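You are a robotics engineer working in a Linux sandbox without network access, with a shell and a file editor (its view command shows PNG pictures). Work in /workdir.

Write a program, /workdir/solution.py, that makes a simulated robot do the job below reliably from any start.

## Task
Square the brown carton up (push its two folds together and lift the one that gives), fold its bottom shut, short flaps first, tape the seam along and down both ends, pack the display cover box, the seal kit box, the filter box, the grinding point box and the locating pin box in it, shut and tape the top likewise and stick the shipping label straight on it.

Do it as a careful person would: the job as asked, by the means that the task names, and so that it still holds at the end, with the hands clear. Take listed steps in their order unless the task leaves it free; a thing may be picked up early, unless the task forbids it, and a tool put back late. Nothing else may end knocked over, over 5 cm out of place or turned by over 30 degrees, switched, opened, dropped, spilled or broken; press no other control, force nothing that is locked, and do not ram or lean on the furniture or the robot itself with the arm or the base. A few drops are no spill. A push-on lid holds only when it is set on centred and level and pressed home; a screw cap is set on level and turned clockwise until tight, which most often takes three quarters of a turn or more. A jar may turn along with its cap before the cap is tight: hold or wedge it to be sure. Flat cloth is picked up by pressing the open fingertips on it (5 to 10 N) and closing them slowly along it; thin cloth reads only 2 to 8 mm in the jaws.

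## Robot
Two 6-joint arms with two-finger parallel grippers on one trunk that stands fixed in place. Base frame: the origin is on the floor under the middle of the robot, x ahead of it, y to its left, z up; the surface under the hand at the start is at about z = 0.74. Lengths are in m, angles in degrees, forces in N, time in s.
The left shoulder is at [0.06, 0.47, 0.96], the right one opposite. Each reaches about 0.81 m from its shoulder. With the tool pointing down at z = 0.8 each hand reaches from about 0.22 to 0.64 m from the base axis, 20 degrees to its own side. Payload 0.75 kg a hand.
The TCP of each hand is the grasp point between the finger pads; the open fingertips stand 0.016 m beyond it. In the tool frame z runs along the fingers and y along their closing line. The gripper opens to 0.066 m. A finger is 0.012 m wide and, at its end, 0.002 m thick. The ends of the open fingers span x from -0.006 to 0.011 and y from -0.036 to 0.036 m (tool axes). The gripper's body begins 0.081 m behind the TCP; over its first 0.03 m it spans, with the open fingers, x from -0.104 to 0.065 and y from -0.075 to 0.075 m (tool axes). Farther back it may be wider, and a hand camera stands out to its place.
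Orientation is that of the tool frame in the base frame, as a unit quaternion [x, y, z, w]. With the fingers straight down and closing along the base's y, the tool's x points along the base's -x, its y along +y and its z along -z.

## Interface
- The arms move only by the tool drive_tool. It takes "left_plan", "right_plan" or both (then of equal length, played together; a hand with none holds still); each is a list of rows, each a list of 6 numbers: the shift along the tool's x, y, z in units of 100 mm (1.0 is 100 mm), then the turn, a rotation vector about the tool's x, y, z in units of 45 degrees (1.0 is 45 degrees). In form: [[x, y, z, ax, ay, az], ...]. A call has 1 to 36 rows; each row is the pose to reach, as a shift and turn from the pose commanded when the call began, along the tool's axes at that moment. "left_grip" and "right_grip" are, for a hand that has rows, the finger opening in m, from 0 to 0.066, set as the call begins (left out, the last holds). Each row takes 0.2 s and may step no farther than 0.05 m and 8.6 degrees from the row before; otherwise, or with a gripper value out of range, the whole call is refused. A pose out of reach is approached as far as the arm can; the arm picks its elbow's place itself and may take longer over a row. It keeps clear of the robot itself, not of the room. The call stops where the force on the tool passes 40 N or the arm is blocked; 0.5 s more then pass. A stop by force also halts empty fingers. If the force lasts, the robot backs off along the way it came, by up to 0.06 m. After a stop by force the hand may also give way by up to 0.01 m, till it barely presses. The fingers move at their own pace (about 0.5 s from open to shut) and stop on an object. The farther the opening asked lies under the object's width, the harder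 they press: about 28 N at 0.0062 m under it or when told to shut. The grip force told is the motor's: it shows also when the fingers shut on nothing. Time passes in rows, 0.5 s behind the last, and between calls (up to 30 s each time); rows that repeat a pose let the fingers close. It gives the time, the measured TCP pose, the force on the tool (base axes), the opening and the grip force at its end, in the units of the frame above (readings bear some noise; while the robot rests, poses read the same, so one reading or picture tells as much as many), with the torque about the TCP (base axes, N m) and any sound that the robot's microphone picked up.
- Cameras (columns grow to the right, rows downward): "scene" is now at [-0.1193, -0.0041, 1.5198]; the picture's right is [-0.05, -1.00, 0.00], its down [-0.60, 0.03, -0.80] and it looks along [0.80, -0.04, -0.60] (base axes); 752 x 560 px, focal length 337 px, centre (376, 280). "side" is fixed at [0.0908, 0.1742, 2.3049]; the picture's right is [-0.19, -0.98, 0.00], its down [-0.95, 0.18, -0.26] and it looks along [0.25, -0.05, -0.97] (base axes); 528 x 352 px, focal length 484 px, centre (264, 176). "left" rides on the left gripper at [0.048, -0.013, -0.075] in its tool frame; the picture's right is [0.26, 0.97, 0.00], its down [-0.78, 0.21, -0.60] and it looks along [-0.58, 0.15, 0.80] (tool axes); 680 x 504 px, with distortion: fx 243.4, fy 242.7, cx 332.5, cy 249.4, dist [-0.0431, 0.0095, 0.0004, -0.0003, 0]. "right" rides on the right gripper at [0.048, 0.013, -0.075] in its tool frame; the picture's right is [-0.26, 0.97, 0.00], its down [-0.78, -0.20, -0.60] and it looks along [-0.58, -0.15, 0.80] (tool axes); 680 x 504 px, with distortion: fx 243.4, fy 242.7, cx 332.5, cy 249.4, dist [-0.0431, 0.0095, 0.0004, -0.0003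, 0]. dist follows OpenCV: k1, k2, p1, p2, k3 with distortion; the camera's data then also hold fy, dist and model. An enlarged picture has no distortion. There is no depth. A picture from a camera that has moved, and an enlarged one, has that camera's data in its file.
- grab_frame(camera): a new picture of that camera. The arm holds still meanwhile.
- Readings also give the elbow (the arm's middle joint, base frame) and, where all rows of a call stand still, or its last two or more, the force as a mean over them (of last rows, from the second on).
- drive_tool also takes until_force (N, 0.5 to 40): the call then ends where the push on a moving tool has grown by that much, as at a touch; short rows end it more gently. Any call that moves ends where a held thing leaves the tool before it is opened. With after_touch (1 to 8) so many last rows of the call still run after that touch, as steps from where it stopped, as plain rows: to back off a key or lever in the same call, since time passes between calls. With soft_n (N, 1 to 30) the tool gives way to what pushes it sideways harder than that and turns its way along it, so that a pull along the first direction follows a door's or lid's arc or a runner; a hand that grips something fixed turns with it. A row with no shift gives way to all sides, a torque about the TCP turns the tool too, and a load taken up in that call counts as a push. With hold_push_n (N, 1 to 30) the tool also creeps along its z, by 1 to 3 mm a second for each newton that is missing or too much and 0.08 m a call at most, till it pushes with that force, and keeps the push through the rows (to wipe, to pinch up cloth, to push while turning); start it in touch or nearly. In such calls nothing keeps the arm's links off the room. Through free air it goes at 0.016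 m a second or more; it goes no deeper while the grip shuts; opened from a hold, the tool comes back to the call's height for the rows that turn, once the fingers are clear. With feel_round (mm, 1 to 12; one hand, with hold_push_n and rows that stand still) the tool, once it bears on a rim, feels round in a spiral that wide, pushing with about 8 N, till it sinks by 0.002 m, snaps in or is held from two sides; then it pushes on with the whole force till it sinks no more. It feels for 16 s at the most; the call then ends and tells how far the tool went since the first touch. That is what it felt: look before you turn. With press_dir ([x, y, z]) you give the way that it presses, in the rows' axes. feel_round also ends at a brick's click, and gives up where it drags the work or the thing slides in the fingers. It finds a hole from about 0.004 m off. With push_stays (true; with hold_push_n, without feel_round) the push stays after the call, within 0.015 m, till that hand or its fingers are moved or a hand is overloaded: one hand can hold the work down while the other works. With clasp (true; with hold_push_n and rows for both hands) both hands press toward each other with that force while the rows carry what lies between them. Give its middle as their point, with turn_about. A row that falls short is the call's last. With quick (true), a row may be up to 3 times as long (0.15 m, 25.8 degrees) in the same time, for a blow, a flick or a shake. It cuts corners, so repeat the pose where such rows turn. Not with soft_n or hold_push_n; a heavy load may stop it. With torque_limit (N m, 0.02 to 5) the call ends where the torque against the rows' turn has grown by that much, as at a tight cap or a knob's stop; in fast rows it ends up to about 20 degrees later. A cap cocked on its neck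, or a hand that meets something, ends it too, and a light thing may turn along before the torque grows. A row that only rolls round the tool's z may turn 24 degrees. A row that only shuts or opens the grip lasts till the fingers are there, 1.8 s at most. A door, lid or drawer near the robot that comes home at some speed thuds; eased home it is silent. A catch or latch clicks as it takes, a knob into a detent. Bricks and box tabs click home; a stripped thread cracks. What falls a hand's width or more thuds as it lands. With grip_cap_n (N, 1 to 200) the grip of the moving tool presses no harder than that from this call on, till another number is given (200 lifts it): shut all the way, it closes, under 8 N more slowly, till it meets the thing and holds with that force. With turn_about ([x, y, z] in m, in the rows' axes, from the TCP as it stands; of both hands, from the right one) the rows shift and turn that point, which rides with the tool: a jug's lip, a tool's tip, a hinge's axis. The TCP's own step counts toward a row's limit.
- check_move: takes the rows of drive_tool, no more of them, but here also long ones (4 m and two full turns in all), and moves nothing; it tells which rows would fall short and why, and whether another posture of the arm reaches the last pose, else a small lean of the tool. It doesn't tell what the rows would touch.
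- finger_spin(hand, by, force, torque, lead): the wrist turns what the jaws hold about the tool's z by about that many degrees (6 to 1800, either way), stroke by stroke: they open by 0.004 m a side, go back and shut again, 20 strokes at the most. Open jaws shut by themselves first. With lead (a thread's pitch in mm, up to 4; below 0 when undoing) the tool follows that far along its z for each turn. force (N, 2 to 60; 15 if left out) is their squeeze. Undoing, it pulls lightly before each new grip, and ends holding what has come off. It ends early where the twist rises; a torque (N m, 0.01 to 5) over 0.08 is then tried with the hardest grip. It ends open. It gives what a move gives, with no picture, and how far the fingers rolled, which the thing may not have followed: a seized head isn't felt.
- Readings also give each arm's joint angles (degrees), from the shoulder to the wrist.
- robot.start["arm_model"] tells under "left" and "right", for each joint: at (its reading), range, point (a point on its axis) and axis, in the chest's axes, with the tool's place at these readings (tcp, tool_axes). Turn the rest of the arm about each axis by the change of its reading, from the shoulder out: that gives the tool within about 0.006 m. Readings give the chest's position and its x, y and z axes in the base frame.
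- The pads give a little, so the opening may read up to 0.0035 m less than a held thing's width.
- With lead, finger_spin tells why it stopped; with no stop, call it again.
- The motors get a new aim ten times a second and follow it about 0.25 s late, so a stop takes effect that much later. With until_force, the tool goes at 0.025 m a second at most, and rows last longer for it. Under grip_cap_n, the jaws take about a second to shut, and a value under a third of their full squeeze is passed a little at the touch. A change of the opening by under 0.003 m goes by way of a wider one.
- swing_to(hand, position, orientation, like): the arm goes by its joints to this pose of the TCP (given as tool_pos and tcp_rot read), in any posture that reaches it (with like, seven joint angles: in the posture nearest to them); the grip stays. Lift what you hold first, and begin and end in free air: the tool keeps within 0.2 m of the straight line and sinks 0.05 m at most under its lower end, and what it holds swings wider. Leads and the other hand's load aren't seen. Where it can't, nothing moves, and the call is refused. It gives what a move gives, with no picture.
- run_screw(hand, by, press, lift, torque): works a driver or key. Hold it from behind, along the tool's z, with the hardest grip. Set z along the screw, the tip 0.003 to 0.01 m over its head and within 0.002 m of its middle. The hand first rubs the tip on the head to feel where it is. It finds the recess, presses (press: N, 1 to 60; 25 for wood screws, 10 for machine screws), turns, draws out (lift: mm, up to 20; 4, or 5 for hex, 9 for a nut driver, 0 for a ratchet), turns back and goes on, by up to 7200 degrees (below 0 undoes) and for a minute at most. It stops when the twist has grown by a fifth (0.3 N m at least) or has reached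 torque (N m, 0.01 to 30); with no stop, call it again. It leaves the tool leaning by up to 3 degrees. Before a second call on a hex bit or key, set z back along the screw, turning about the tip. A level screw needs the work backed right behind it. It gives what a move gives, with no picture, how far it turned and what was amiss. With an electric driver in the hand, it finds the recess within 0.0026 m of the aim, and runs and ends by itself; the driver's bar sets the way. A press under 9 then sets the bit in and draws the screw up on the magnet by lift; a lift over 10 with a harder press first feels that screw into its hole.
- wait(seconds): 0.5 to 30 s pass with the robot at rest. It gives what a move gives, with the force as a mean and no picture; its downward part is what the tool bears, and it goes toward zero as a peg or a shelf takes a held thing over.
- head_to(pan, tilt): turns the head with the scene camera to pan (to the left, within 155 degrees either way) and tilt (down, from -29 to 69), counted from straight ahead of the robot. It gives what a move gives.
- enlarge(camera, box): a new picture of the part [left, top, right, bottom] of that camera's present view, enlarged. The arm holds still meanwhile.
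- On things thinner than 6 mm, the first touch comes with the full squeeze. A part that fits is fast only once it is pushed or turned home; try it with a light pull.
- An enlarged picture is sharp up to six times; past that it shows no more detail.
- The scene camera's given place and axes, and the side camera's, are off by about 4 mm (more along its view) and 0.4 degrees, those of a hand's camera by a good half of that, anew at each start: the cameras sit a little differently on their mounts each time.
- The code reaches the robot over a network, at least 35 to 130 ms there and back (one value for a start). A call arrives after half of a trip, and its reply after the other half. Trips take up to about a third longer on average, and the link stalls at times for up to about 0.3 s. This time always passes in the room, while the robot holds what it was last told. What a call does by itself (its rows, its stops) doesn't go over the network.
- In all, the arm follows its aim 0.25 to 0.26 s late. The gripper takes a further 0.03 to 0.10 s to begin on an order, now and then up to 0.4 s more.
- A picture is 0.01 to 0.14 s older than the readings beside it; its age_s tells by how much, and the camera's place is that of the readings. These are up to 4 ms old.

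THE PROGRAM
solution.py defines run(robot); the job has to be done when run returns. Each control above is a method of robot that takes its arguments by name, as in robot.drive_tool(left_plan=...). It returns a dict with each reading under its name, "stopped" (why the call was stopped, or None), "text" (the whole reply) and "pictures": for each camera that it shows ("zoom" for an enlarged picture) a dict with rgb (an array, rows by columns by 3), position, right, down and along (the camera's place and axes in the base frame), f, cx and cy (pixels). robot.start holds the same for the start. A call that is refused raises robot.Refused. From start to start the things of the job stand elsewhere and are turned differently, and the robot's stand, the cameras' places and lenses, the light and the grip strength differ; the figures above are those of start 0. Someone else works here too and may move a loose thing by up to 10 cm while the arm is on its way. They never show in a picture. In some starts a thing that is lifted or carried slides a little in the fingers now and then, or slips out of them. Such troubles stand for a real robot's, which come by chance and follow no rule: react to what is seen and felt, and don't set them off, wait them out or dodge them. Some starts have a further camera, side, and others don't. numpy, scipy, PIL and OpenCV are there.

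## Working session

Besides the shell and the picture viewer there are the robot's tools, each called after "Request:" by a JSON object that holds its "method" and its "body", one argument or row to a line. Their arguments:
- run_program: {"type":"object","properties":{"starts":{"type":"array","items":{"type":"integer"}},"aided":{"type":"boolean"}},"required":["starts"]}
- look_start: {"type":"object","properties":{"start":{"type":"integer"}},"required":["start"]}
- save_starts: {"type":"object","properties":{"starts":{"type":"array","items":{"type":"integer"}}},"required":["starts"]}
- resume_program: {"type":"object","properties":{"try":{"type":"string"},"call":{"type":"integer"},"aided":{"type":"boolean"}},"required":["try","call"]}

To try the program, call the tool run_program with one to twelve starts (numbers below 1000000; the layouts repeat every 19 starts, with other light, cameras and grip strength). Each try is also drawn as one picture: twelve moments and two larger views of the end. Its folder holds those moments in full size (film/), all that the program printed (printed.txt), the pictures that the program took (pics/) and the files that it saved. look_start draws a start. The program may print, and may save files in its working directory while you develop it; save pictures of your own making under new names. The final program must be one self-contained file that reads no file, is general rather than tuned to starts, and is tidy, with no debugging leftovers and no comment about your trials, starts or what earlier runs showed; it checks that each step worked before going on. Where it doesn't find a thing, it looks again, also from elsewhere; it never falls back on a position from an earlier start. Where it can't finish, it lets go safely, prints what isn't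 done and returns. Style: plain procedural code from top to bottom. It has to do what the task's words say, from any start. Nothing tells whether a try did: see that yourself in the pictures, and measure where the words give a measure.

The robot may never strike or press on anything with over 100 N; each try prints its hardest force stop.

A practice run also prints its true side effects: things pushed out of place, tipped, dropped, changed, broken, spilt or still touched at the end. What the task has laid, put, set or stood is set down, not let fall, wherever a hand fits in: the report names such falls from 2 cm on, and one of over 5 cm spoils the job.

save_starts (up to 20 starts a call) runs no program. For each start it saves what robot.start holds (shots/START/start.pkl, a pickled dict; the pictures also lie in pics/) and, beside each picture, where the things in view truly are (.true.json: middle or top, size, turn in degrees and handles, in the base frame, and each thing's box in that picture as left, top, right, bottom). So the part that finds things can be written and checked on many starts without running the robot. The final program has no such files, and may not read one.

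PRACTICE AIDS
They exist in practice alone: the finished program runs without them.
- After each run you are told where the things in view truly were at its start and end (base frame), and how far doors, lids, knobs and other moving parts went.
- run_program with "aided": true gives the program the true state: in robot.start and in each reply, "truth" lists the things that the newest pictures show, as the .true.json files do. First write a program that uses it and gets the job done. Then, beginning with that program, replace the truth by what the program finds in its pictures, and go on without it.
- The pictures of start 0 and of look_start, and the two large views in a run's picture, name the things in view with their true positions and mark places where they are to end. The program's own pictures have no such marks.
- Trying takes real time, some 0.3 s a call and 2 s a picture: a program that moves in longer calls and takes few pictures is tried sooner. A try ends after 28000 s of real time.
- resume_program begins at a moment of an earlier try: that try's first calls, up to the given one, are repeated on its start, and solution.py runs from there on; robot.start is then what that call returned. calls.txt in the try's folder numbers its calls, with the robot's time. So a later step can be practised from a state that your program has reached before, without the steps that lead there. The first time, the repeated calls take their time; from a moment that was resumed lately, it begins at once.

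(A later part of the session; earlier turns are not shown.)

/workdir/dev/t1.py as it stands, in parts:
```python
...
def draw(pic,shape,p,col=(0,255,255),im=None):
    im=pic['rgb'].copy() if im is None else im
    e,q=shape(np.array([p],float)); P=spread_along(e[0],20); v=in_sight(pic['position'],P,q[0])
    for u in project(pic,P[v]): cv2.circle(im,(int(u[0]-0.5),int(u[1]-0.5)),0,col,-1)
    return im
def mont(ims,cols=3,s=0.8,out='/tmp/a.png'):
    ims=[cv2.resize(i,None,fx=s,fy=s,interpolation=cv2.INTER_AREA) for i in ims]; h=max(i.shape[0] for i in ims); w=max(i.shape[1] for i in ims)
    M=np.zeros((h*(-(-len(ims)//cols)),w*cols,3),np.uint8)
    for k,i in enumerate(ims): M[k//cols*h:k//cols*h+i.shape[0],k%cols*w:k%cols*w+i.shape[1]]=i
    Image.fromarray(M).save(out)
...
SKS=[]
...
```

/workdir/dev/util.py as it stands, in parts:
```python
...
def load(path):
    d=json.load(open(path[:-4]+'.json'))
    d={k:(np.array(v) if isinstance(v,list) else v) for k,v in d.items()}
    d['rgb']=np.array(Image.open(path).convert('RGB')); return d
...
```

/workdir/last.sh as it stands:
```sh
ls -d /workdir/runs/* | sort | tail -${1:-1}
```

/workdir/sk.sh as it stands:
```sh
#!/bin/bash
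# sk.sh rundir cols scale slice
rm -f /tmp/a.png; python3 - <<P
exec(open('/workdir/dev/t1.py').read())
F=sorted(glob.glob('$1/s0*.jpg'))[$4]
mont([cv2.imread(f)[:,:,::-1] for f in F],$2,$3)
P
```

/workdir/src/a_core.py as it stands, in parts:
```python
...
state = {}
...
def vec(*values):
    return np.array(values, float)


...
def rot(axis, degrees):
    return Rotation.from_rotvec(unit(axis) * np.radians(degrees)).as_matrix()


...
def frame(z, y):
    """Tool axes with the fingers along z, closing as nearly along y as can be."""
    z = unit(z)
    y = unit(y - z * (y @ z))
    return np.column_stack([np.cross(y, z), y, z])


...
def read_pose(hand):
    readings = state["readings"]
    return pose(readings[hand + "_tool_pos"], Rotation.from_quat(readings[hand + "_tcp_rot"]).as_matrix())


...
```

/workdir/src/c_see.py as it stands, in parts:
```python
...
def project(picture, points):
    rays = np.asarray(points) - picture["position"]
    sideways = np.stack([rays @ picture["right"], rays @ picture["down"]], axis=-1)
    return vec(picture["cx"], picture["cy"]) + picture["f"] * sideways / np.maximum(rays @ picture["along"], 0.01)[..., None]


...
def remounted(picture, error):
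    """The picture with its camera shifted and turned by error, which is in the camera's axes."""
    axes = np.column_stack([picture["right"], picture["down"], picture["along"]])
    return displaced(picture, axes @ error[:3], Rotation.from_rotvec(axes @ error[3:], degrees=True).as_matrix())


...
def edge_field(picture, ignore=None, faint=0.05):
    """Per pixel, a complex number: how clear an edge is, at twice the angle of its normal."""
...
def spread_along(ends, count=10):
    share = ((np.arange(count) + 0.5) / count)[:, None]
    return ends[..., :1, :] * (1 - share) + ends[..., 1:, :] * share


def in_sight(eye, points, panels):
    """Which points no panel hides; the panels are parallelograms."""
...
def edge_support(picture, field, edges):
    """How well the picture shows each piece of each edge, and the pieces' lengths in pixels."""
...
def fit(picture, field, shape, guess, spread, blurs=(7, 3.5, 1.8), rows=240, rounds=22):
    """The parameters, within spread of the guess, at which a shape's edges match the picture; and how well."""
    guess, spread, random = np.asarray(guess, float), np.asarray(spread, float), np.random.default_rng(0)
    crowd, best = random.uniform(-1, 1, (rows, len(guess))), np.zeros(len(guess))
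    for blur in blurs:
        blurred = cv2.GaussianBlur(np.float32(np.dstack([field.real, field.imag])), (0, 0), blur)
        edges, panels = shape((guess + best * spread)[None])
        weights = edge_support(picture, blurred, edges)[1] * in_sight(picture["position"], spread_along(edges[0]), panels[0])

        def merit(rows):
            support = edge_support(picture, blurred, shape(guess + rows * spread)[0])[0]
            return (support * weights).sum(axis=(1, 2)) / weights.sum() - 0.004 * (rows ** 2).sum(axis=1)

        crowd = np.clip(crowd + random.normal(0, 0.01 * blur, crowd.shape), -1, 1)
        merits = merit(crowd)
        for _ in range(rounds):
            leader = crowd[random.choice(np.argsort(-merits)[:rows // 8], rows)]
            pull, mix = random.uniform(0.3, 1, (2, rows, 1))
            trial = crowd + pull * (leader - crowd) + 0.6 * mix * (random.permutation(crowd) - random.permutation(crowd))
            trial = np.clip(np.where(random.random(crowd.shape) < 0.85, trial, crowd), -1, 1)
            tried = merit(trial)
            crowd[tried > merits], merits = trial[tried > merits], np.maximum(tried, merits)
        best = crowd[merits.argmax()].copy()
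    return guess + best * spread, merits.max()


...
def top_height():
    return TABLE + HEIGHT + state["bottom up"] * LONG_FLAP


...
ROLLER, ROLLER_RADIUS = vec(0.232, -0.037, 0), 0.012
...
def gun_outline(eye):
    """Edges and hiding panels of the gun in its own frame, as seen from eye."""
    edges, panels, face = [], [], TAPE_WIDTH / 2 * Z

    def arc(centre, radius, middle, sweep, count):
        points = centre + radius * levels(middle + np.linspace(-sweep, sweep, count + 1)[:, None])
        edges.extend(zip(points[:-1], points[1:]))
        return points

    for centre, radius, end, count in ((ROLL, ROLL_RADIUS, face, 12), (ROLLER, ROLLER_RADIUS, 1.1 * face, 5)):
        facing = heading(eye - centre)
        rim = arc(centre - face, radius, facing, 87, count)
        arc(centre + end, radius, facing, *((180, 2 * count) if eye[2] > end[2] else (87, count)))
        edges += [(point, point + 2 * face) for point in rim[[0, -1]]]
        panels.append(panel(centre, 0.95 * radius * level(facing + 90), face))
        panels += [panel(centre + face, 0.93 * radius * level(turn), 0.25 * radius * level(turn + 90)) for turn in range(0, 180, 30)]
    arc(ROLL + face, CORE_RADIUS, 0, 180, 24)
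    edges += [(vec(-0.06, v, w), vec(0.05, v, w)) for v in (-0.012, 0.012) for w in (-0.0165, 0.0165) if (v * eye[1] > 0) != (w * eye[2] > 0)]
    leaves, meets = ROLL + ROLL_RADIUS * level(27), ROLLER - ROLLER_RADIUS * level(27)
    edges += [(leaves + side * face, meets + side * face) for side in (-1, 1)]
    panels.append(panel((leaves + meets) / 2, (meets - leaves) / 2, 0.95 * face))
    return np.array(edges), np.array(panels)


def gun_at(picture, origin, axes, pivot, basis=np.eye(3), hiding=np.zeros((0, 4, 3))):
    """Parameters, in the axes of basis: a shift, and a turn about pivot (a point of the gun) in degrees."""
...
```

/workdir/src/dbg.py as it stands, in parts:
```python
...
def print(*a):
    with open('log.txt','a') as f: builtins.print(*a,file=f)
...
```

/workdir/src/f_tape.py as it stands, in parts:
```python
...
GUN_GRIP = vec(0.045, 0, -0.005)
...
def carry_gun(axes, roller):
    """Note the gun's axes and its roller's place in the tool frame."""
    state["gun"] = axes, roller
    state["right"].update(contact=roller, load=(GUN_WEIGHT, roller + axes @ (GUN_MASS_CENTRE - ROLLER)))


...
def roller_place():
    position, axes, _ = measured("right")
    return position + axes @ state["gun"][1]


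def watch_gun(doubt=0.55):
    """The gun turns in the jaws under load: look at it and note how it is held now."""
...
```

Request:
{"method": "resume_program", "body": {
  "try": "059_start1",
  "call": 130,
  "aided": true
}}

```text
start 1: the program ran to its end; ended at 267 s after 71 calls; force stops 0; side effects: pk gun is still touched; picture: runs/067_start1/film.png
truly, at the start (base frame, m): display cover box middle [0.549, 0.441, 0.752], turned 48.0 degrees; brown carton inside top [0.444, 0.165, 0.818], turned -87.0 degrees; seal kit box middle [0.703, 0.211, 0.752], turned 19.0 degrees; filter box middle [0.455, 0.586, 0.758], turned 146.0 degrees; grinding point box middle [0.44, 0.333, 0.751], turned 132.0 degrees; locating pin box middle [0.478, -0.398, 0.754], turned -130.0 degrees; shipping label middle [0.673, 0.417, 0.815], turned -80.0 degrees; brown carton back bottom flap middle [0.408, 0.013, 0.751], turned to 0.0 degrees (shut 90.0, open 0.0); brown carton front bottom flap middle [0.4, 0.163, 0.742], turned to 0.0 degrees (shut 90.0, open 0.0); brown carton back wall middle [0.497, 0.018, 0.751], turned to 178.0 degrees (shut 90.0, open 0.0); brown carton left bottom flap middle [0.402, 0.198, 0.748], turned to 0.0 degrees (shut 90.0, open 0.0); brown carton left wall middle [0.487, 0.202, 0.748], turned to 2.0 degrees (shut 90.0, open 0.0); brown carton back top flap middle [0.585, 0.022, 0.751], turned to 0.0 degrees (shut 90.0, open 0.0); brown carton front top flap middle [0.577, 0.172, 0.742], turned to 0.0 degrees (shut 90.0, open 0.0); brown carton left top flap middle [0.572, 0.207, 0.748], turned to 0.0 degrees (shut 90.0, open 0.0); label feeder middle [0.699, 0.421, 0.777], turned -80.0 degrees
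truly, at the end (base frame, m): brown carton middle [0.381, -0.102, 0.866], turned -21.0 degrees; display cover box middle [0.549, 0.441, 0.752], turned 48.0 degrees; brown carton inside top [0.408, -0.03, 0.911], turned -21.0 degrees; seal kit box middle [0.703, 0.211, 0.752], turned 19.0 degrees; filter box middle [0.455, 0.586, 0.758], turned 146.0 degrees; grinding point box middle [0.44, 0.333, 0.751], turned 132.0 degrees; locating pin box middle [0.478, -0.398, 0.754], turned -130.0 degrees; shipping label middle [0.673, 0.417, 0.815], turned -80.0 degrees; red tape gun middle [0.207, -0.185, 1.116], turned -42.0 degrees; brown carton back bottom flap middle [0.416, 0.008, 0.917], turned to 90.3 degrees (shut 90.0, open 0.0); brown carton back wall middle [0.43, 0.044, 0.866], turned to 87.6 degrees (shut 90.0, open 0.0); brown carton left bottom flap middle [0.337, -0.002, 0.913], turned to 90.3 degrees (shut 90.0, open 0.0); brown carton right bottom flap middle [0.474, -0.057, 0.913], turned to 90.0 degrees (shut 90.0, open 0.0); brown carton front bottom flap middle [0.395, -0.066, 0.917], turned to 90.3 degrees (shut 90.0, open 0.0); brown carton left wall middle [0.301, 0.01, 0.866], turned to 92.4 degrees (shut 90.0, open 0.0); brown carton right wall middle [0.51, -0.069, 0.866], turned to 92.4 degrees (shut 90.0, open 0.0)
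truly, parts that move: brown carton back bottom flap turns from 90 (shut) to 0 (open) degrees: 0 at the start, 0 to 90.3 on the way, 90.3 at the end; brown carton front bottom flap turns from 90 (shut) to 0 (open) degrees: 0 at the start, 0 to 90.3 on the way, 90.3 at the end; brown carton back wall turns from 90 (shut) to 0 (open) degrees: 178 at the start, 87.6 to 178 on the way, 87.6 at the end; brown carton left bottom flap turns from 90 (shut) to 0 (open) degrees: 0 at the start, 0 to 90.4 on the way, 90.3 at the end; brown carton left wall turns from 90 (shut) to 0 (open) degrees: 2 at the start, 2 to 92.4 on the way, 92.4 at the end; brown carton back top flap turns from 90 (shut) to 0 (open) degrees: 0 at the start, -1.1 to 0.7 on the way, 0.7 at the end; brown carton front top flap turns from 90 (shut) to 0 (open) degrees: 0 at the start, 0 to 0 on the way, 0 at the end; brown carton left top flap turns from 90 (shut) to 0 (open) degrees: 0 at the start, 0 to 0 on the way, -0 at the end
```

```bash
cd /workdir; grep -v "^gun" $(./last.sh)/log.txt | cut -c1-130; ./sk.sh $(./last.sh) 4 0.55 "-8:"
```

```text
match [  0.4049  -0.0292 -20.6157   3.0085  89.9603  89.9971  90.7374  89.7792] 0.284
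 C=([0.381, -0.104, 0.866], -21.0, 90) Fbf=90.3 bbf=90.1 btf=-1.0 bw=87.6 lbf=90.4 ltf=-0.0 lw=92.4 rbf=90.0
match [-0.0037  0.0009  0.      0.      0.      1.6321] 0.484
MARK gun 139 t 200.5
MARK pre 140 t 206.3
  at -160 0 -> -160 0 
G  s-153 l9 z2 rise93 yaw2 lean-5 | true s-160 l6 z-2 rise90 yaw4 lean-7 | tw4 droop44 | true tw4 droop47 w21.8
  at -145 -58 -> -146 -58 
G  s-149 l0 z-59 rise89 yaw-3 lean-6 | true s-154 l-1 z-61 rise87 yaw1 lean-7 | tw0 droop46 | true tw3 droop47 w21.8
  at -126 -58 -> -106 -56 
G  s-116 l-5 z-59 rise89 yaw-1 lean-4 | true s-122 l-4 z-61 rise87 yaw-0 lean-5 | tw-2 droop45 | true tw-3 droop46 w22.3
  at -126 -58 -> -109 -57 
G  s-118 l-4 z-60 rise89 yaw-2 lean-5 | true s-121 l-2 z-61 rise87 yaw-2 lean-5 | tw-5 droop45 | true tw-6 droop45 w22.7
  at -126 -30 -> -116 -31 rip
G  s-121 l-1 z-32 rise89 yaw-2 lean-4 | true s-122 l4 z-32 rise89 yaw-4 lean-4 | tw-7 droop44 | true tw-9 droop44 w22.7
  at -126 -5 -> -119 -6 rip
  at -126 -2 -> -122 -1 
  at -126 13 -> -117 14 
  at -96 16 -> -91 16 
G  s-88 l2 z16 rise90 yaw-1 lean-4 | true s-89 l3 z17 rise89 yaw-1 lean-5 | tw-7 droop43 | true tw-7 droop44 w22.3
  at -94 12 -> -90 13 rip
G  s-91 l1 z12 rise84 yaw-1 lean-4 | true s-88 l4 z15 rise85 yaw-1 lean-4 | tw-8 droop43 | true tw-7 droop42 w22.3
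  at -70 12 -> -66 12 rip
G  s-65 l1 z12 rise76 yaw-1 lean-4 | true s-62 l4 z14 rise77 yaw-2 lean-4 | tw-7 droop42 | true tw-7 droop42 w22.3
  at -45 12 -> -41 12 rip
match [  0.4058  -0.0275 -20.5716   3.1129  90.0097  90.0208  90.9128  89.4699] 0.292
 C=([0.381, -0.103, 0.866], -21.0, 90) Fbf=90.3 bbf=90.3 btf=0.2 bw=87.6 lbf=90.3 rbf=90.0 rw=92.4
MARK aside 162 t 232.7
  at -15 12 -> -10 12 rip
  at 15 12 -> 19 12 rip
  at 45 12 -> 50 12 rip
  at 75 12 -> 81 12 rip
  at 95 12 -> 100 12 rip
G * s100 l1 z12 rise76 yaw-1 lean-5 | true s104 l3 z15 rise77 yaw1 lean-5 | tw-7 droop42 | true tw-5 droop42 w22.3
  at 95 12 -> 95 8 rip
G * s95 l2 z8 rise30 yaw-4 lean-2 | true s95 l16 z10 rise30 yaw-1 lean-0 | tw-7 droop42 | true tw-8 droop38 w22.5
  at 108 12 -> 108 7 
  at 118 12 -> 119 7 
  at 134 6 -> 135 8 
  at 132 -8 -> 134 -7 
G * s134 l-1 z-7 rise30 yaw-4 lean-3 | true s149 l17 z-19 rise36 yaw3 lean-3 | tw-7 droop42 | true tw-0 droop36 w21.8
  at 126 -8 -> 113 -6 
G * s113 l3 z-6 rise26 yaw-3 lean-2 | true s130 l26 z-23 rise34 yaw6 lean-2 | tw-7 droop42 | true tw1 droop34 w21.8
  at 126 -8 -> 109 -7 
G * s109 l4 z-7 rise26 yaw-3 lean-2 | true s132 l32 z-27 rise35 yaw9 lean-2 | tw-7 droop42 | true tw4 droop32 w21.8
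  at 126 -8 -> 103 -6 
G * s103 l6 z-6 rise26 yaw-2 lean-1 | true s131 l40 z-29 rise37 yaw12 lean-1 | tw-7 droop42 | true tw5 droop29 w22.1
  at 126 -30 -> 102 -26 
G * s102 l5 z-26 rise26 yaw-2 lean-2 | true s131 l41 z-49 rise37 yaw13 lean-1 | tw-7 droop42 | true tw5 droop28 w21.8
  at 126 -58 -> 101 -53 
G * s101 l4 z-53 rise25 yaw-2 lean-2 | true s132 l40 z-78 rise37 yaw13 lean-1 | tw-7 droop42 | true tw6 droop28 w21.8
  at 126 -58 -> 101 -53 
  at 126 -58 -> 107 -52 
  at 126 -58 -> 112 -49 
   197 heard: snap
  at 160 -58 -> 161 -57 snap
  at 170 50 -> 168 52 
MARK taped 198 t 263.8
match [  0.4061  -0.0273 -20.5538   2.9354  89.9558  89.9523  90.2655  89.8907] 0.268
 C=([0.381, -0.102, 0.866], -21.0, 90) Fbf=90.3 bbf=90.3 bw=87.6 lbf=90.3 lw=92.4 rbf=90.0 rw=92.4
```

View /tmp/a.png

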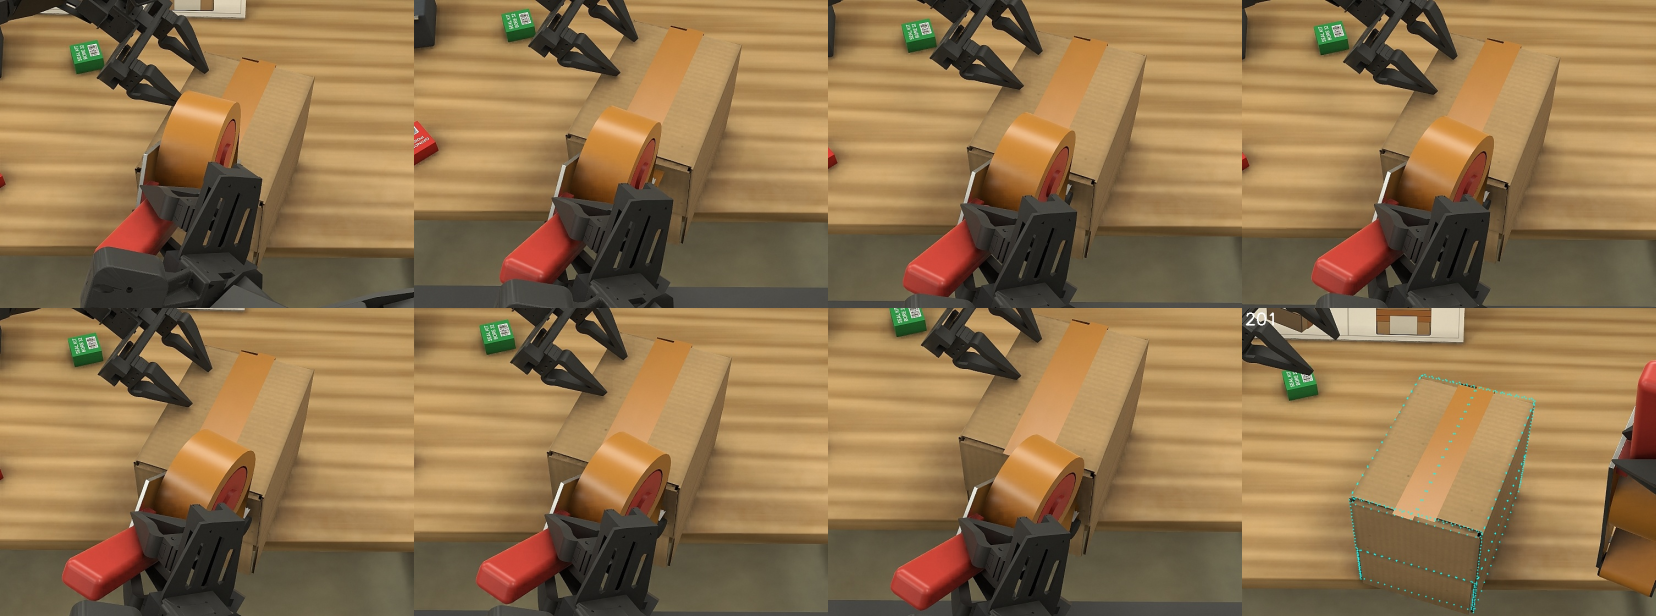

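```bash
cd /workdir; cat dev/t1.py; ls runs/067_start1/pics | tr '\n' ' ' | cut -c1-1500; ls runs/067_start1/s0*
```

```text
import sys,time,glob; sys.path.insert(0,'/workdir/dev')
from util import load
exec(''.join(open(f).read() for f in sorted(glob.glob('/workdir/src/[a-z]_*.py'))))
np.set_printoptions(precision=4,suppress=True,linewidth=200)
from PIL import Image
def draw(pic,shape,p,col=(0,255,255),im=None):
    im=pic['rgb'].copy() if im is None else im
    e,q=shape(np.array([p],float)); P=spread_along(e[0],20); v=in_sight(pic['position'],P,q[0])
    for u in project(pic,P[v]): cv2.circle(im,(int(u[0]-0.5),int(u[1]-0.5)),0,col,-1)
    return im
def mont(ims,cols=3,s=0.8,out='/tmp/a.png'):
    ims=[cv2.resize(i,None,fx=s,fy=s,interpolation=cv2.INTER_AREA) for i in ims]; h=max(i.shape[0] for i in ims); w=max(i.shape[1] for i in ims)
    M=np.zeros((h*(-(-len(ims)//cols)),w*cols,3),np.uint8)
    for k,i in enumerate(ims): M[k//cols*h:k//cols*h+i.shape[0],k%cols*w:k%cols*w+i.shape[1]]=i
    Image.fromarray(M).save(out)
def L(run,n): return load(glob.glob('/workdir/runs/%03d_*/pics/%03d_*.png'%(run,n))[0])
import json
def truth(path):
    return {x['name']:x for x in json.load(open(path))['things']}
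def shot(i):
    T={}
    for c in ('side','left','right','scene'):
        for f in glob.glob(f'/workdir/shots/{i}/pics/000_{c}.true.json'): T.update(truth(f))
    return load(f'/workdir/shots/{i}/pics/000_scene.png'),T
import pickle
def data(d):
    out={}
    with open(d+'/data.pkl','rb') as f:
        while True:
            try: tag,pic,rd,tr=pickle.load(f)
            except EOFError: return out
            out[tag]=(pic,rd,{t['name']:t for t in tr or []})
def crop_look(pic,point,radius):
    "offline stand-in for look_at: enlarge part of a saved picture"
    size=vec(752,560); half=min(pic['f']*radius/((point-pic['position'])@pic['along']),280)*size/size[1]; mid=np.clip(project(pic,point),half,size-half); k=280/half[1]; o=mid-half
    M=np.array([[k,0,-(o[0]-0.5)*k-0.5],[0,k,-(o[1]-0.5)*k-0.5]])
    return dict(pic,rgb=cv2.warpAffine(pic['rgb'],M,(752,560),flags=cv2.INTER_CUBIC),f=pic['f']*k,cx=(pic['cx']-o[0])*k,cy=(pic['cy']-o[1])*k)
SKS=[]
def note(*a): pass
def sketch(pic,shape,p): SKS.append(draw(pic,shape,p))
156_zoom.json 156_zoom.png 157_zoom.json 157_zoom.png 159_scene.json 159_scene.png 160_zoom.json 160_zoom.png 169_zoom.json 169_zoom.png 171_zoom.json 171_zoom.png 174_zoom.json 174_zoom.png 176_zoom.json 176_zoom.png 178_zoom.json 178_zoom.png 184_zoom.json 184_zoom.png 186_zoom.json 186_zoom.png 188_zoom.json 188_zoom.png 191_zoom.json 191_zoom.png 198_zoom.json 198_zoom.png 199_right.json 199_right.png 201_zoom.json 201_zoom.png 202_right.json 202_right.png 208_zoom.json 208_zoom.png 209_right.json 209_right.png 211_zoom.json 211_zoom.png 212_right.json 212_right.png 214_zoom.json 214_zoom.png 215_right.json 215_right.png 217_zoom.json 217_zoom.png 218_right.json 218_right.png 220_zoom.json 220_zoom.png 221_right.json 221_right.png 223_zoom.json 223_zoom.png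 224_right.json 224_right.png 233_zoom.json 233_zoom.png 
runs/067_start1/s0131.jpg
runs/067_start1/s0134.jpg
runs/067_start1/s0142.jpg
runs/067_start1/s0144.jpg
runs/067_start1/s0146.jpg
runs/067_start1/s0148.jpg
runs/067_start1/s0150.jpg
runs/067_start1/s0155.jpg
runs/067_start1/s0157.jpg
runs/067_start1/s0159.jpg
runs/067_start1/s0162.jpg
runs/067_start1/s0168.jpg
runs/067_start1/s0171.jpg
runs/067_start1/s0177.jpg
runs/067_start1/s0180.jpg
runs/067_start1/s0183.jpg
runs/067_start1/s0186.jpg
runs/067_start1/s0189.jpg
runs/067_start1/s0192.jpg
runs/067_start1/s0201.jpg
```

```bash
cd /workdir; cat >> dev/t1.py <<'E'
import base64
def states(run):
    d=glob.glob('/workdir/runs/%s*'%run)[0]; S={}
    for l in open(d+'/states.txt'):
        n,b=eval(l[7:]); S[n]=b
    ns=[int(f[-8:-4]) for f in sorted(glob.glob(d+'/s0*.jpg'))]; Zs=sorted(glob.glob(d+'/pics/*_zoom.png'))[-len(ns):]
    return {n:(pickle.loads(base64.b64decode(S[n-1])),z) for n,z in zip(ns,Zs)}
def gstate(*a): pass
E
cat > /tmp/g1.py <<'E'
exec(open('/workdir/dev/t1.py').read())
def twd(): G=state['gun'][0]; return 'tw%.0f droop%.0f'%(np.degrees(np.arctan2(G[0,1],-G[1,1])),np.degrees(np.arctan2(G[2,0],-G[2,2])))
def note(*a): print(*a,end=' ')
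S=states('067'); T={168:(-5,42),171:(-8,38),177:(0,36),180:(1,34),183:(4,32),186:(5,29),189:(5,28),192:(6,28)}
g=None
for n in T:
    st,z=S[n]; state.update(st); pic=remounted(load(z),state['camera error']); look_at=lambda *a:pic
    if g and len(sys.argv)>1: carry_gun(*g)
    t0=time.time(); watch_gun(0.8); g=state['gun']; C,al=state['carton']; d=roller_place()-C-top_height()*Z
    print(twd(),T[n],'s%.0f l%.0f z%.0f'%(-1000*d@al,1000*d@np.cross(al,Z),1000*d[2]),'%.1fs'%(time.time()-t0))
mont(SKS,4,0.6)
E
python3 /tmp/g1.py; python3 /tmp/g1.py 1
```

```text
gun [-0.001  -0.0028 -0.0012 -0.3196  0.0266  1.4625] 0.27 tw-6 droop42 (-5, 42) s102 l2 z13 0.7s
gun [-0.004   0.0008  0.0001  0.0332 -5.0008 10.0361] 0.29 tw3 droop47 (-8, 38) s116 l-22 z-6 0.7s
gun [ 0.0016 -0.0015  0.0029  4.289   4.912   6.5165] 0.26 tw-1 droop37 (0, 36) s137 l10 z-14 0.7s
gun [0.     0.0001 0.0004 4.7377 7.199  6.4007] 0.26 tw-1 droop35 (1, 34) s119 l23 z-14 0.7s
gun [ 0.0048  0.0007 -0.0048  4.8    -3.4089 11.0836] 0.2 tw4 droop45 (4, 32) s120 l-8 z-19 0.7s
gun [ 0.0048  0.0012 -0.0047  4.7991 -1.2884 12.7851] 0.17 tw-7 droop42 (5, 29) s103 l6 z-6 0.7s
gun [ 0.0048  0.0027 -0.0048  4.8    -0.8665 12.8   ] 0.18 tw-7 droop42 (5, 28) s102 l5 z-26 0.7s
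gun [ 0.0047  0.0024 -0.0048  4.7992 -0.2593 12.7997] 0.2 tw-7 droop42 (6, 28) s101 l4 z-53 0.7s
gun [-0.001  -0.0028 -0.0012 -0.3196  0.0266  1.4625] 0.27 tw-6 droop42 (-5, 42) s102 l2 z13 0.7s
gun [-0.0043  0.0016 -0.0007  0.0247 -5.2121  9.0614] 0.29 tw3 droop47 (-8, 38) s118 l-22 z-4 0.7s
gun [-0.0044  0.0004  0.0023 -4.7957  7.1987 11.6019] 0.23 tw15 droop39 (0, 36) s191 l-14 z-42 0.5s
gun [-0.0008  0.0015 -0.0035 -0.3299 -1.068   3.1872] 0.26 tw18 droop40 (1, 34) s178 l-15 z-49 0.7s
gun [ 0.0004  0.0004 -0.0026  1.9142 -0.1397  0.6799] 0.28 tw19 droop41 (4, 32) s172 l-16 z-48 0.7s
gun [ 0.0005 -0.0016 -0.0002  1.2167  0.7838  3.7305] 0.26 tw23 droop41 (5, 29) s170 l-17 z-49 0.7s
gun [-0.0012 -0.0003 -0.0006 -0.8471  0.5648  0.028 ] 0.26 tw23 droop40 (5, 28) s171 l-16 z-69 0.7s
gun [-0.0012  0.0003 -0.0016 -2.5857 -0.1593  0.5787] 0.26 tw23 droop39 (6, 28) s179 l-15 z-100 0.7s
```

View /tmp/a.png

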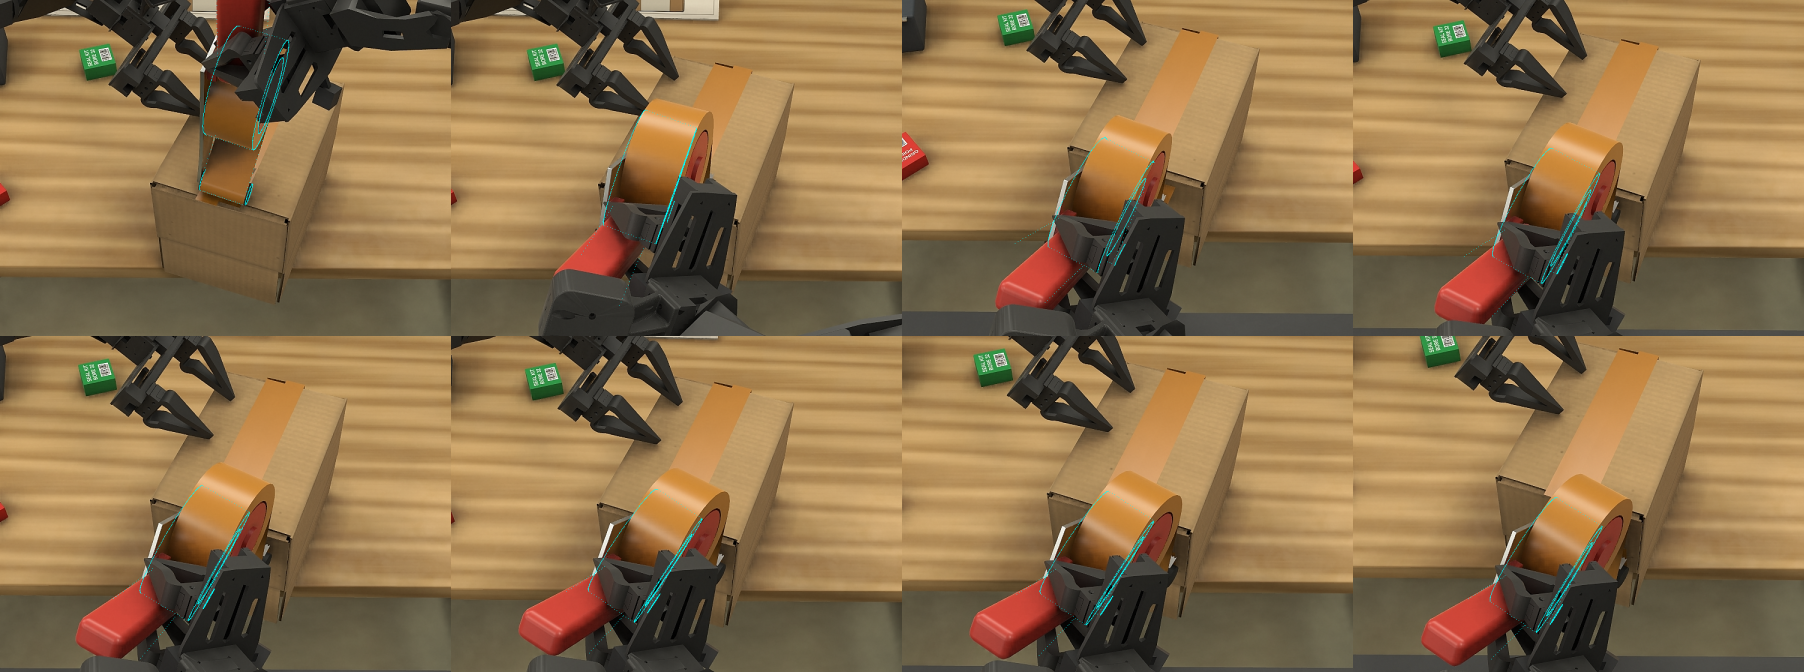

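```bash
cd /workdir; python3 - <<'E'
exec(open('/workdir/dev/t1.py').read())
F=sorted(glob.glob('runs/067_start1/pics/*_right.png'))
mont([np.array(Image.open(f).convert('RGB')) for f in [F[i] for i in (0,1,2,4,5,7)]],3,0.8)
E
```

```text
(no output)
```

View /tmp/a.png

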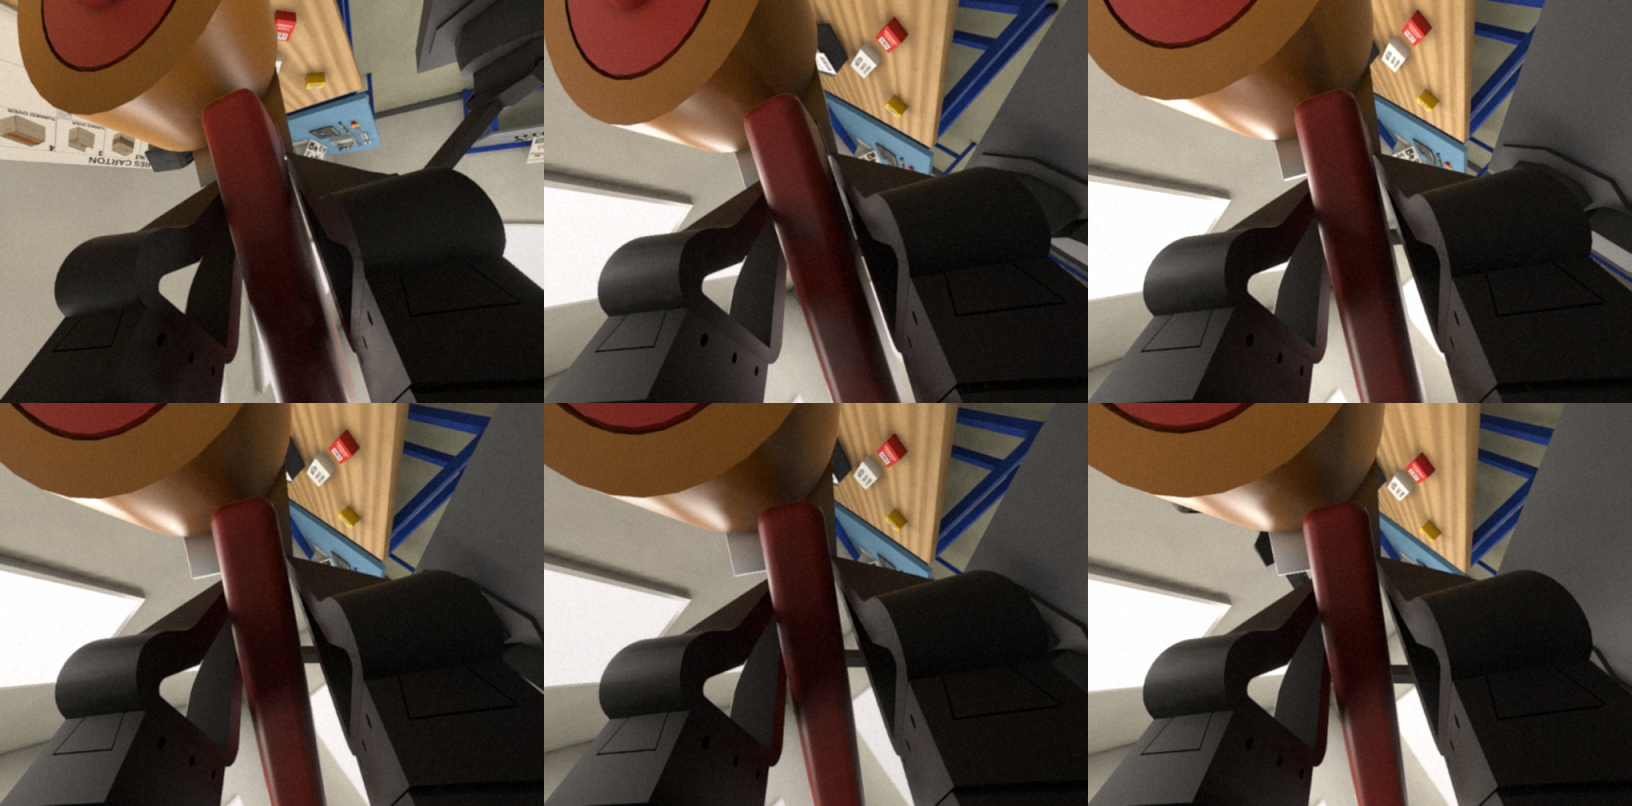

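```bash
cd /workdir; python3 - <<'E'
s=open('src/c_see.py').read()
s=s.replace("""        weights = edge_support(picture, blurred, edges)[1] * in_sight(picture["position"], spread_along(edges[0]), panels[0])
""","""        shown = (abs(spread_along(project(picture, edges)) / field.shape[::-1] - 0.5) < 0.5).all(axis=-1)
        weights = edge_support(picture, blurred, edges)[1] * in_sight(picture["position"], spread_along(edges[0]), panels[0]) * shown
""")
s=s.replace("""    edges += [(vec(-0.06, v, w), vec(0.05, v, w)) for v in (-0.012, 0.012) for w in (-0.0165, 0.0165) if (v * eye[1] > 0) != (w * eye[2] > 0)]
""","""    edges += [(vec(u, v, w), vec(u + 0.028, v, w)) for u in (-0.06, -0.032, -0.004, 0.024) for v in (-0.0115, 0.0115) for w in (-0.015, 0.015)
              if (v * (eye[1] - v) > 0) != (w * (eye[2] - w) > 0)]
""")
open('src/c_see.py','w').write(s)
E
cat > /tmp/g2.py <<'E'
exec(open('/workdir/dev/t1.py').read())
def twd(G): return 'tw%.1f droop%.1f'%(np.degrees(np.arctan2(G[0,1],-G[1,1])),np.degrees(np.arctan2(G[2,0],-G[2,2])))
d='runs/067_start1'; S={}
for l in open(d+'/states.txt'): n,b=eval(l[7:]); S[n]=b
T={168:(-5,42,104,3,15),171:(-8,38,95,16,10),177:(0,36,149,17,-19),180:(1,34,130,26,-23),183:(4,32,132,32,-27),186:(5,29,131,40,-29),189:(5,28,131,41,-49),192:(6,28,132,40,-78)}
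for n,f in zip(T,sorted(glob.glob(d+'/pics/*_right.png'))):
    state.update(pickle.loads(base64.b64decode(S[n]))); pic=load(f); j=json.load(open(f[:-3]+'json'))
    K=np.array([[pic['f'],0,pic['cx']],[0,j['fy'],pic['cy']],[0,0,1]]); K2=K.copy(); K2[1,1]=K[0,0]; pic['rgb']=cv2.undistort(pic['rgb'],K,np.array(j['dist']),None,K2)
    p,R,_=read_pose('right'); lying=frame(Z,Y); ax=frame(-Z,-Y).T@rot(lying[:,1],38)@lying
    axes=R@ax; origin=p-axes@GUN_GRIP
    shape=gun_at(pic,origin,axes,GUN_GRIP,R); t0=time.time()
    r,m=fit(pic,edge_field(pic),shape,np.zeros(6),(0.008,0.004,0.008,4,14,14),blurs=(12,6,3,1.8))
    G=Rotation.from_rotvec(r[3:],degrees=True).as_matrix()@ax; carry_gun(G,r[:3]+G@(ROLLER-GUN_GRIP))
    C,al=state['carton']; dd=roller_place()-C-top_height()*Z
    print(r,'%.2f'%m,twd(G),'s%.0f l%.0f z%.0f'%(-1000*dd@al,1000*dd@np.cross(al,Z),1000*dd[2]),T[n],'%.1fs'%(time.time()-t0)); SKS.append(cv2.addWeighted(pic['rgb'],0,draw(pic,shape,r),1,20))
mont(SKS[:6],3,0.8)
E
python3 /tmp/g2.py
```

```text
[ 0.008  -0.0024  0.0024  2.7337 -0.9886 -6.1808] 0.33 tw-6.2 droop38.8 s94 l1 z10 (-5, 42, 104, 3, 15) 1.2s
[ 0.008  -0.0008  0.0008  3.592   2.2982 -8.1586] 0.35 tw-8.2 droop35.5 s88 l14 z15 (-8, 38, 95, 16, 10) 1.2s
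[ 0.0026 -0.0004  0.0017  3.9956  9.3413  3.2823] 0.30 tw2.9 droop28.8 s154 l23 z-21 (0, 36, 149, 17, -19) 1.1s
[0.0024 0.     0.0023 0.5616 4.0713 1.842 ] 0.29 tw1.8 droop33.9 s131 l12 z-23 (1, 34, 130, 26, -23) 1.1s
[ 0.0012 -0.0002  0.0027 -0.2497  7.0118  3.4874] 0.27 tw3.5 droop31.0 s133 l19 z-27 (4, 32, 132, 32, -27) 1.1s
[-0.002  -0.0001 -0.0031 -1.4174 11.0347  3.9591] 0.26 tw4.1 droop26.9 s138 l36 z-26 (5, 29, 131, 40, -29) 1.1s
[-0.0028 -0.0006  0.0007 -1.7165  8.9594  2.8789] 0.26 tw3.0 droop29.0 s131 l26 z-45 (5, 28, 131, 41, -49) 1.1s
[-0.0004 -0.0001  0.006  -0.7459  5.4573  3.8313] 0.26 tw3.9 droop32.5 s125 l11 z-75 (6, 28, 132, 40, -78) 1.1s
```

View /tmp/a.png

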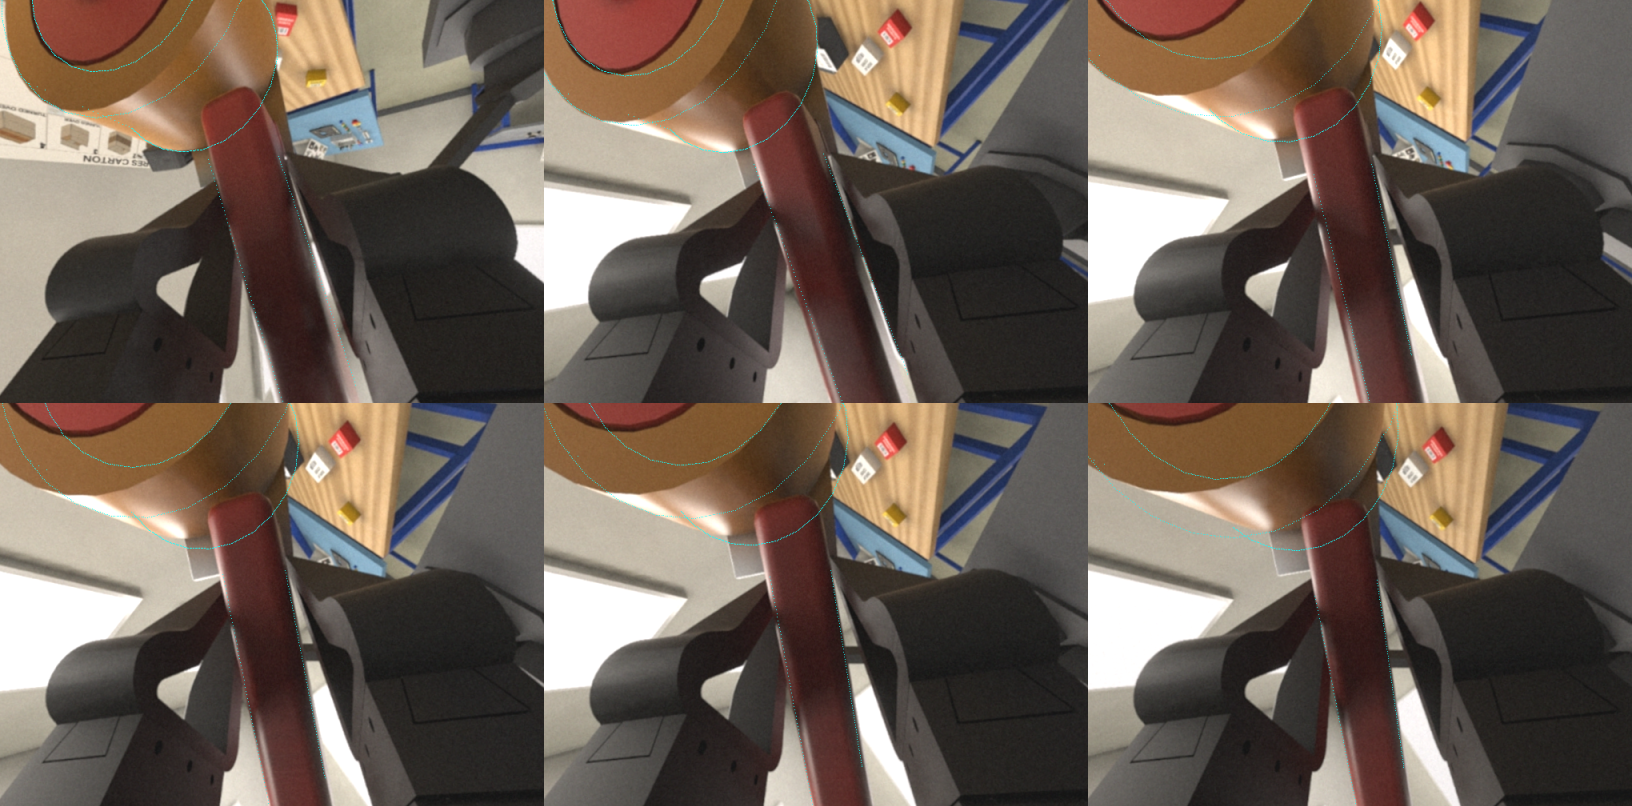

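```bash
cd /workdir; sed -i 's/(0.008,0.004,0.008,4,14,14),blurs=(12,6,3,1.8))/(0.02,0.004,0.02,4,20,14),blurs=(25,12,6,3,1.8),rows=400)/' /tmp/g2.py; python3 /tmp/g2.py
```

```text
[  0.014   -0.0012   0.0002   1.6328  -3.161  -10.0299] 0.48 tw-10.0 droop41.0 s87 l1 z7 (-5, 42, 104, 3, 15) 2.1s
[  0.0122  -0.0018  -0.0008   1.1767   0.9957 -10.9859] 0.43 tw-11.0 droop36.9 s83 l15 z16 (-8, 38, 95, 16, 10) 2.4s
[ 0.0141  0.0019 -0.003   1.649   1.8724 -5.4189] 0.48 tw-5.4 droop36.1 s134 l15 z-12 (0, 36, 149, 17, -19) 2.4s
[ 0.0144  0.0033 -0.0029  1.9309  3.5442 -4.2687] 0.45 tw-4.3 droop34.4 s115 l24 z-15 (1, 34, 130, 26, -23) 2.4s
[ 0.0134  0.0035 -0.0047  1.9469  4.6214 -3.0234] 0.42 tw-3.1 droop33.3 s115 l28 z-18 (4, 32, 132, 32, -27) 2.3s
[ 0.012  -0.0005 -0.0034  0.7012  9.8171  1.8328] 0.42 tw1.8 droop28.2 s121 l42 z-25 (5, 29, 131, 40, -29) 2.4s
[ 0.0112 -0.0003 -0.0028  0.5593 10.8262  2.2003] 0.44 tw2.1 droop27.2 s121 l43 z-46 (5, 28, 131, 41, -49) 2.3s
[ 0.0115 -0.0001 -0.0034  1.0304 10.1346  2.2436] 0.44 tw2.1 droop27.9 s120 l41 z-73 (6, 28, 132, 40, -78) 2.4s
```

View /tmp/a.png

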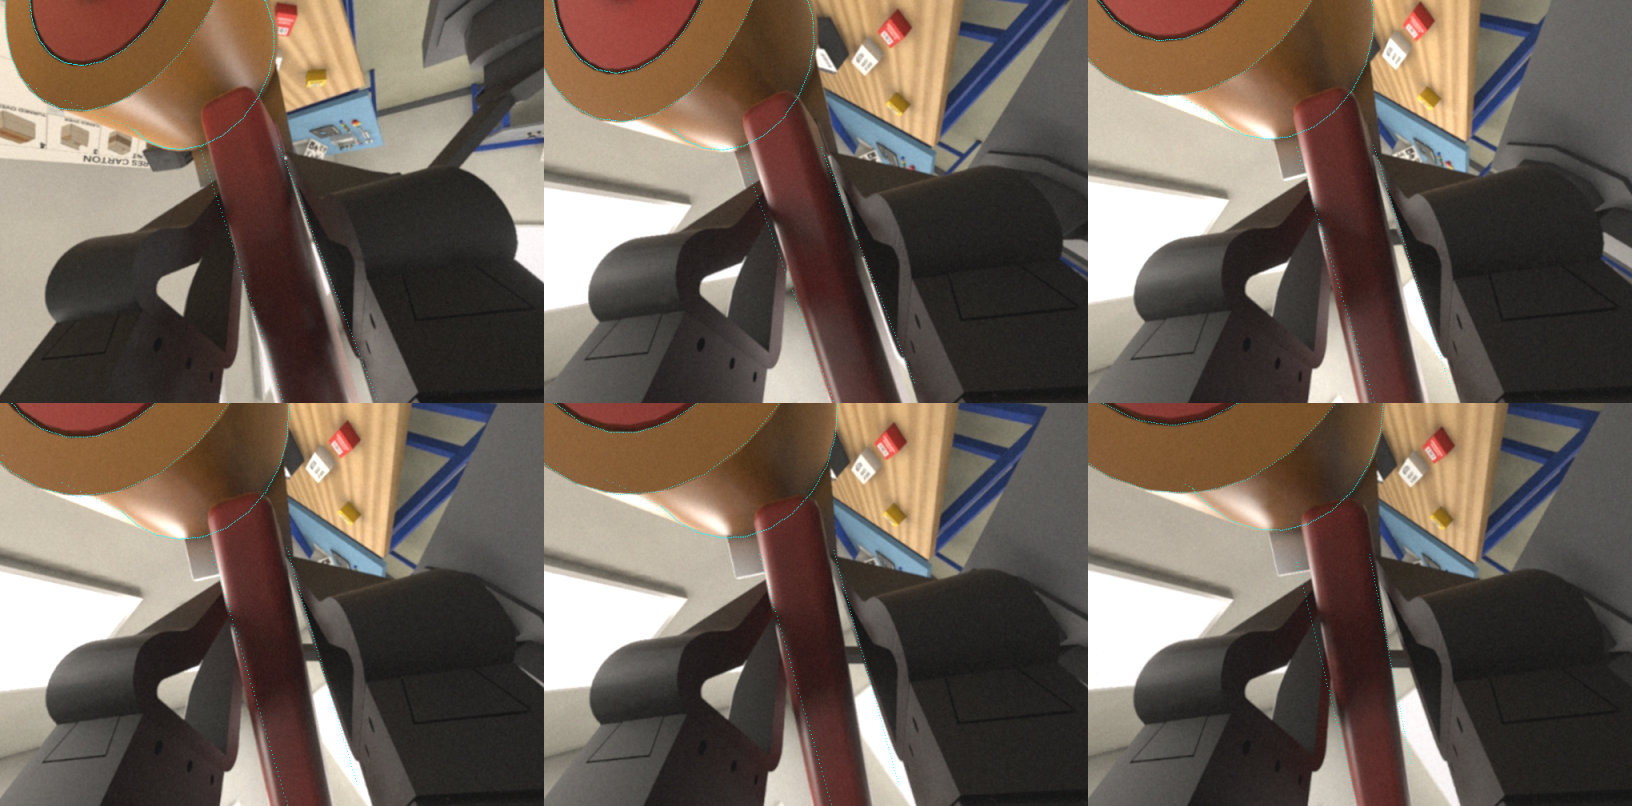

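```bash
cd /workdir; sed -i "s/(0.02,0.004,0.02,4,20,14),blurs=(25,12,6,3,1.8),rows=400)/(0.008,0.001,0.008,1,14,14),blurs=(14,6,2.5))/; s/origin=p-axes@GUN_GRIP/origin=p-axes@GUN_GRIP+R@vec(0.012,0,-0.002); pic['rgb']=pic['rgb'][:215,:400].copy()/; s/carry_gun(G,r\[:3\]/carry_gun(G,vec(0.012,0,-0.002)+r[:3]/" /tmp/g2.py; python3 /tmp/g2.py
```

```text
[  0.0022   0.      -0.0003   0.9366  -3.5579 -10.3912] 0.41 tw-10.4 droop41.5 s89 l2 z8 (-5, 42, 104, 3, 15) 0.9s
[  0.0006   0.      -0.0018   0.8869  -0.3636 -11.7903] 0.41 tw-11.8 droop38.3 s84 l13 z17 (-8, 38, 95, 16, 10) 1.0s
[ 0.0017  0.     -0.0014  0.5257  1.7558 -4.6356] 0.39 tw-4.6 droop36.2 s136 l15 z-14 (0, 36, 149, 17, -19) 1.0s
[ 0.0014 -0.0001 -0.0018  0.361   3.7951 -2.2082] 0.41 tw-2.2 droop34.2 s120 l25 z-18 (1, 34, 130, 26, -23) 1.1s
[ 0.0006  0.     -0.0021  0.4701  6.131  -0.9784] 0.40 tw-1.0 droop31.9 s120 l32 z-21 (4, 32, 132, 32, -27) 1.1s
[ 0.0001  0.0002 -0.0021  0.4917  9.0016  1.2515] 0.42 tw1.2 droop29.0 s121 l41 z-25 (5, 29, 131, 40, -29) 1.1s
[-0.0008  0.0002 -0.0019  0.4068  9.6772  1.7886] 0.42 tw1.7 droop28.3 s121 l41 z-46 (5, 28, 131, 41, -49) 1.0s
[-0.0004  0.0002 -0.0018  0.4869  9.7593  1.7596] 0.42 tw1.7 droop28.2 s120 l41 z-73 (6, 28, 132, 40, -78) 1.1s
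```

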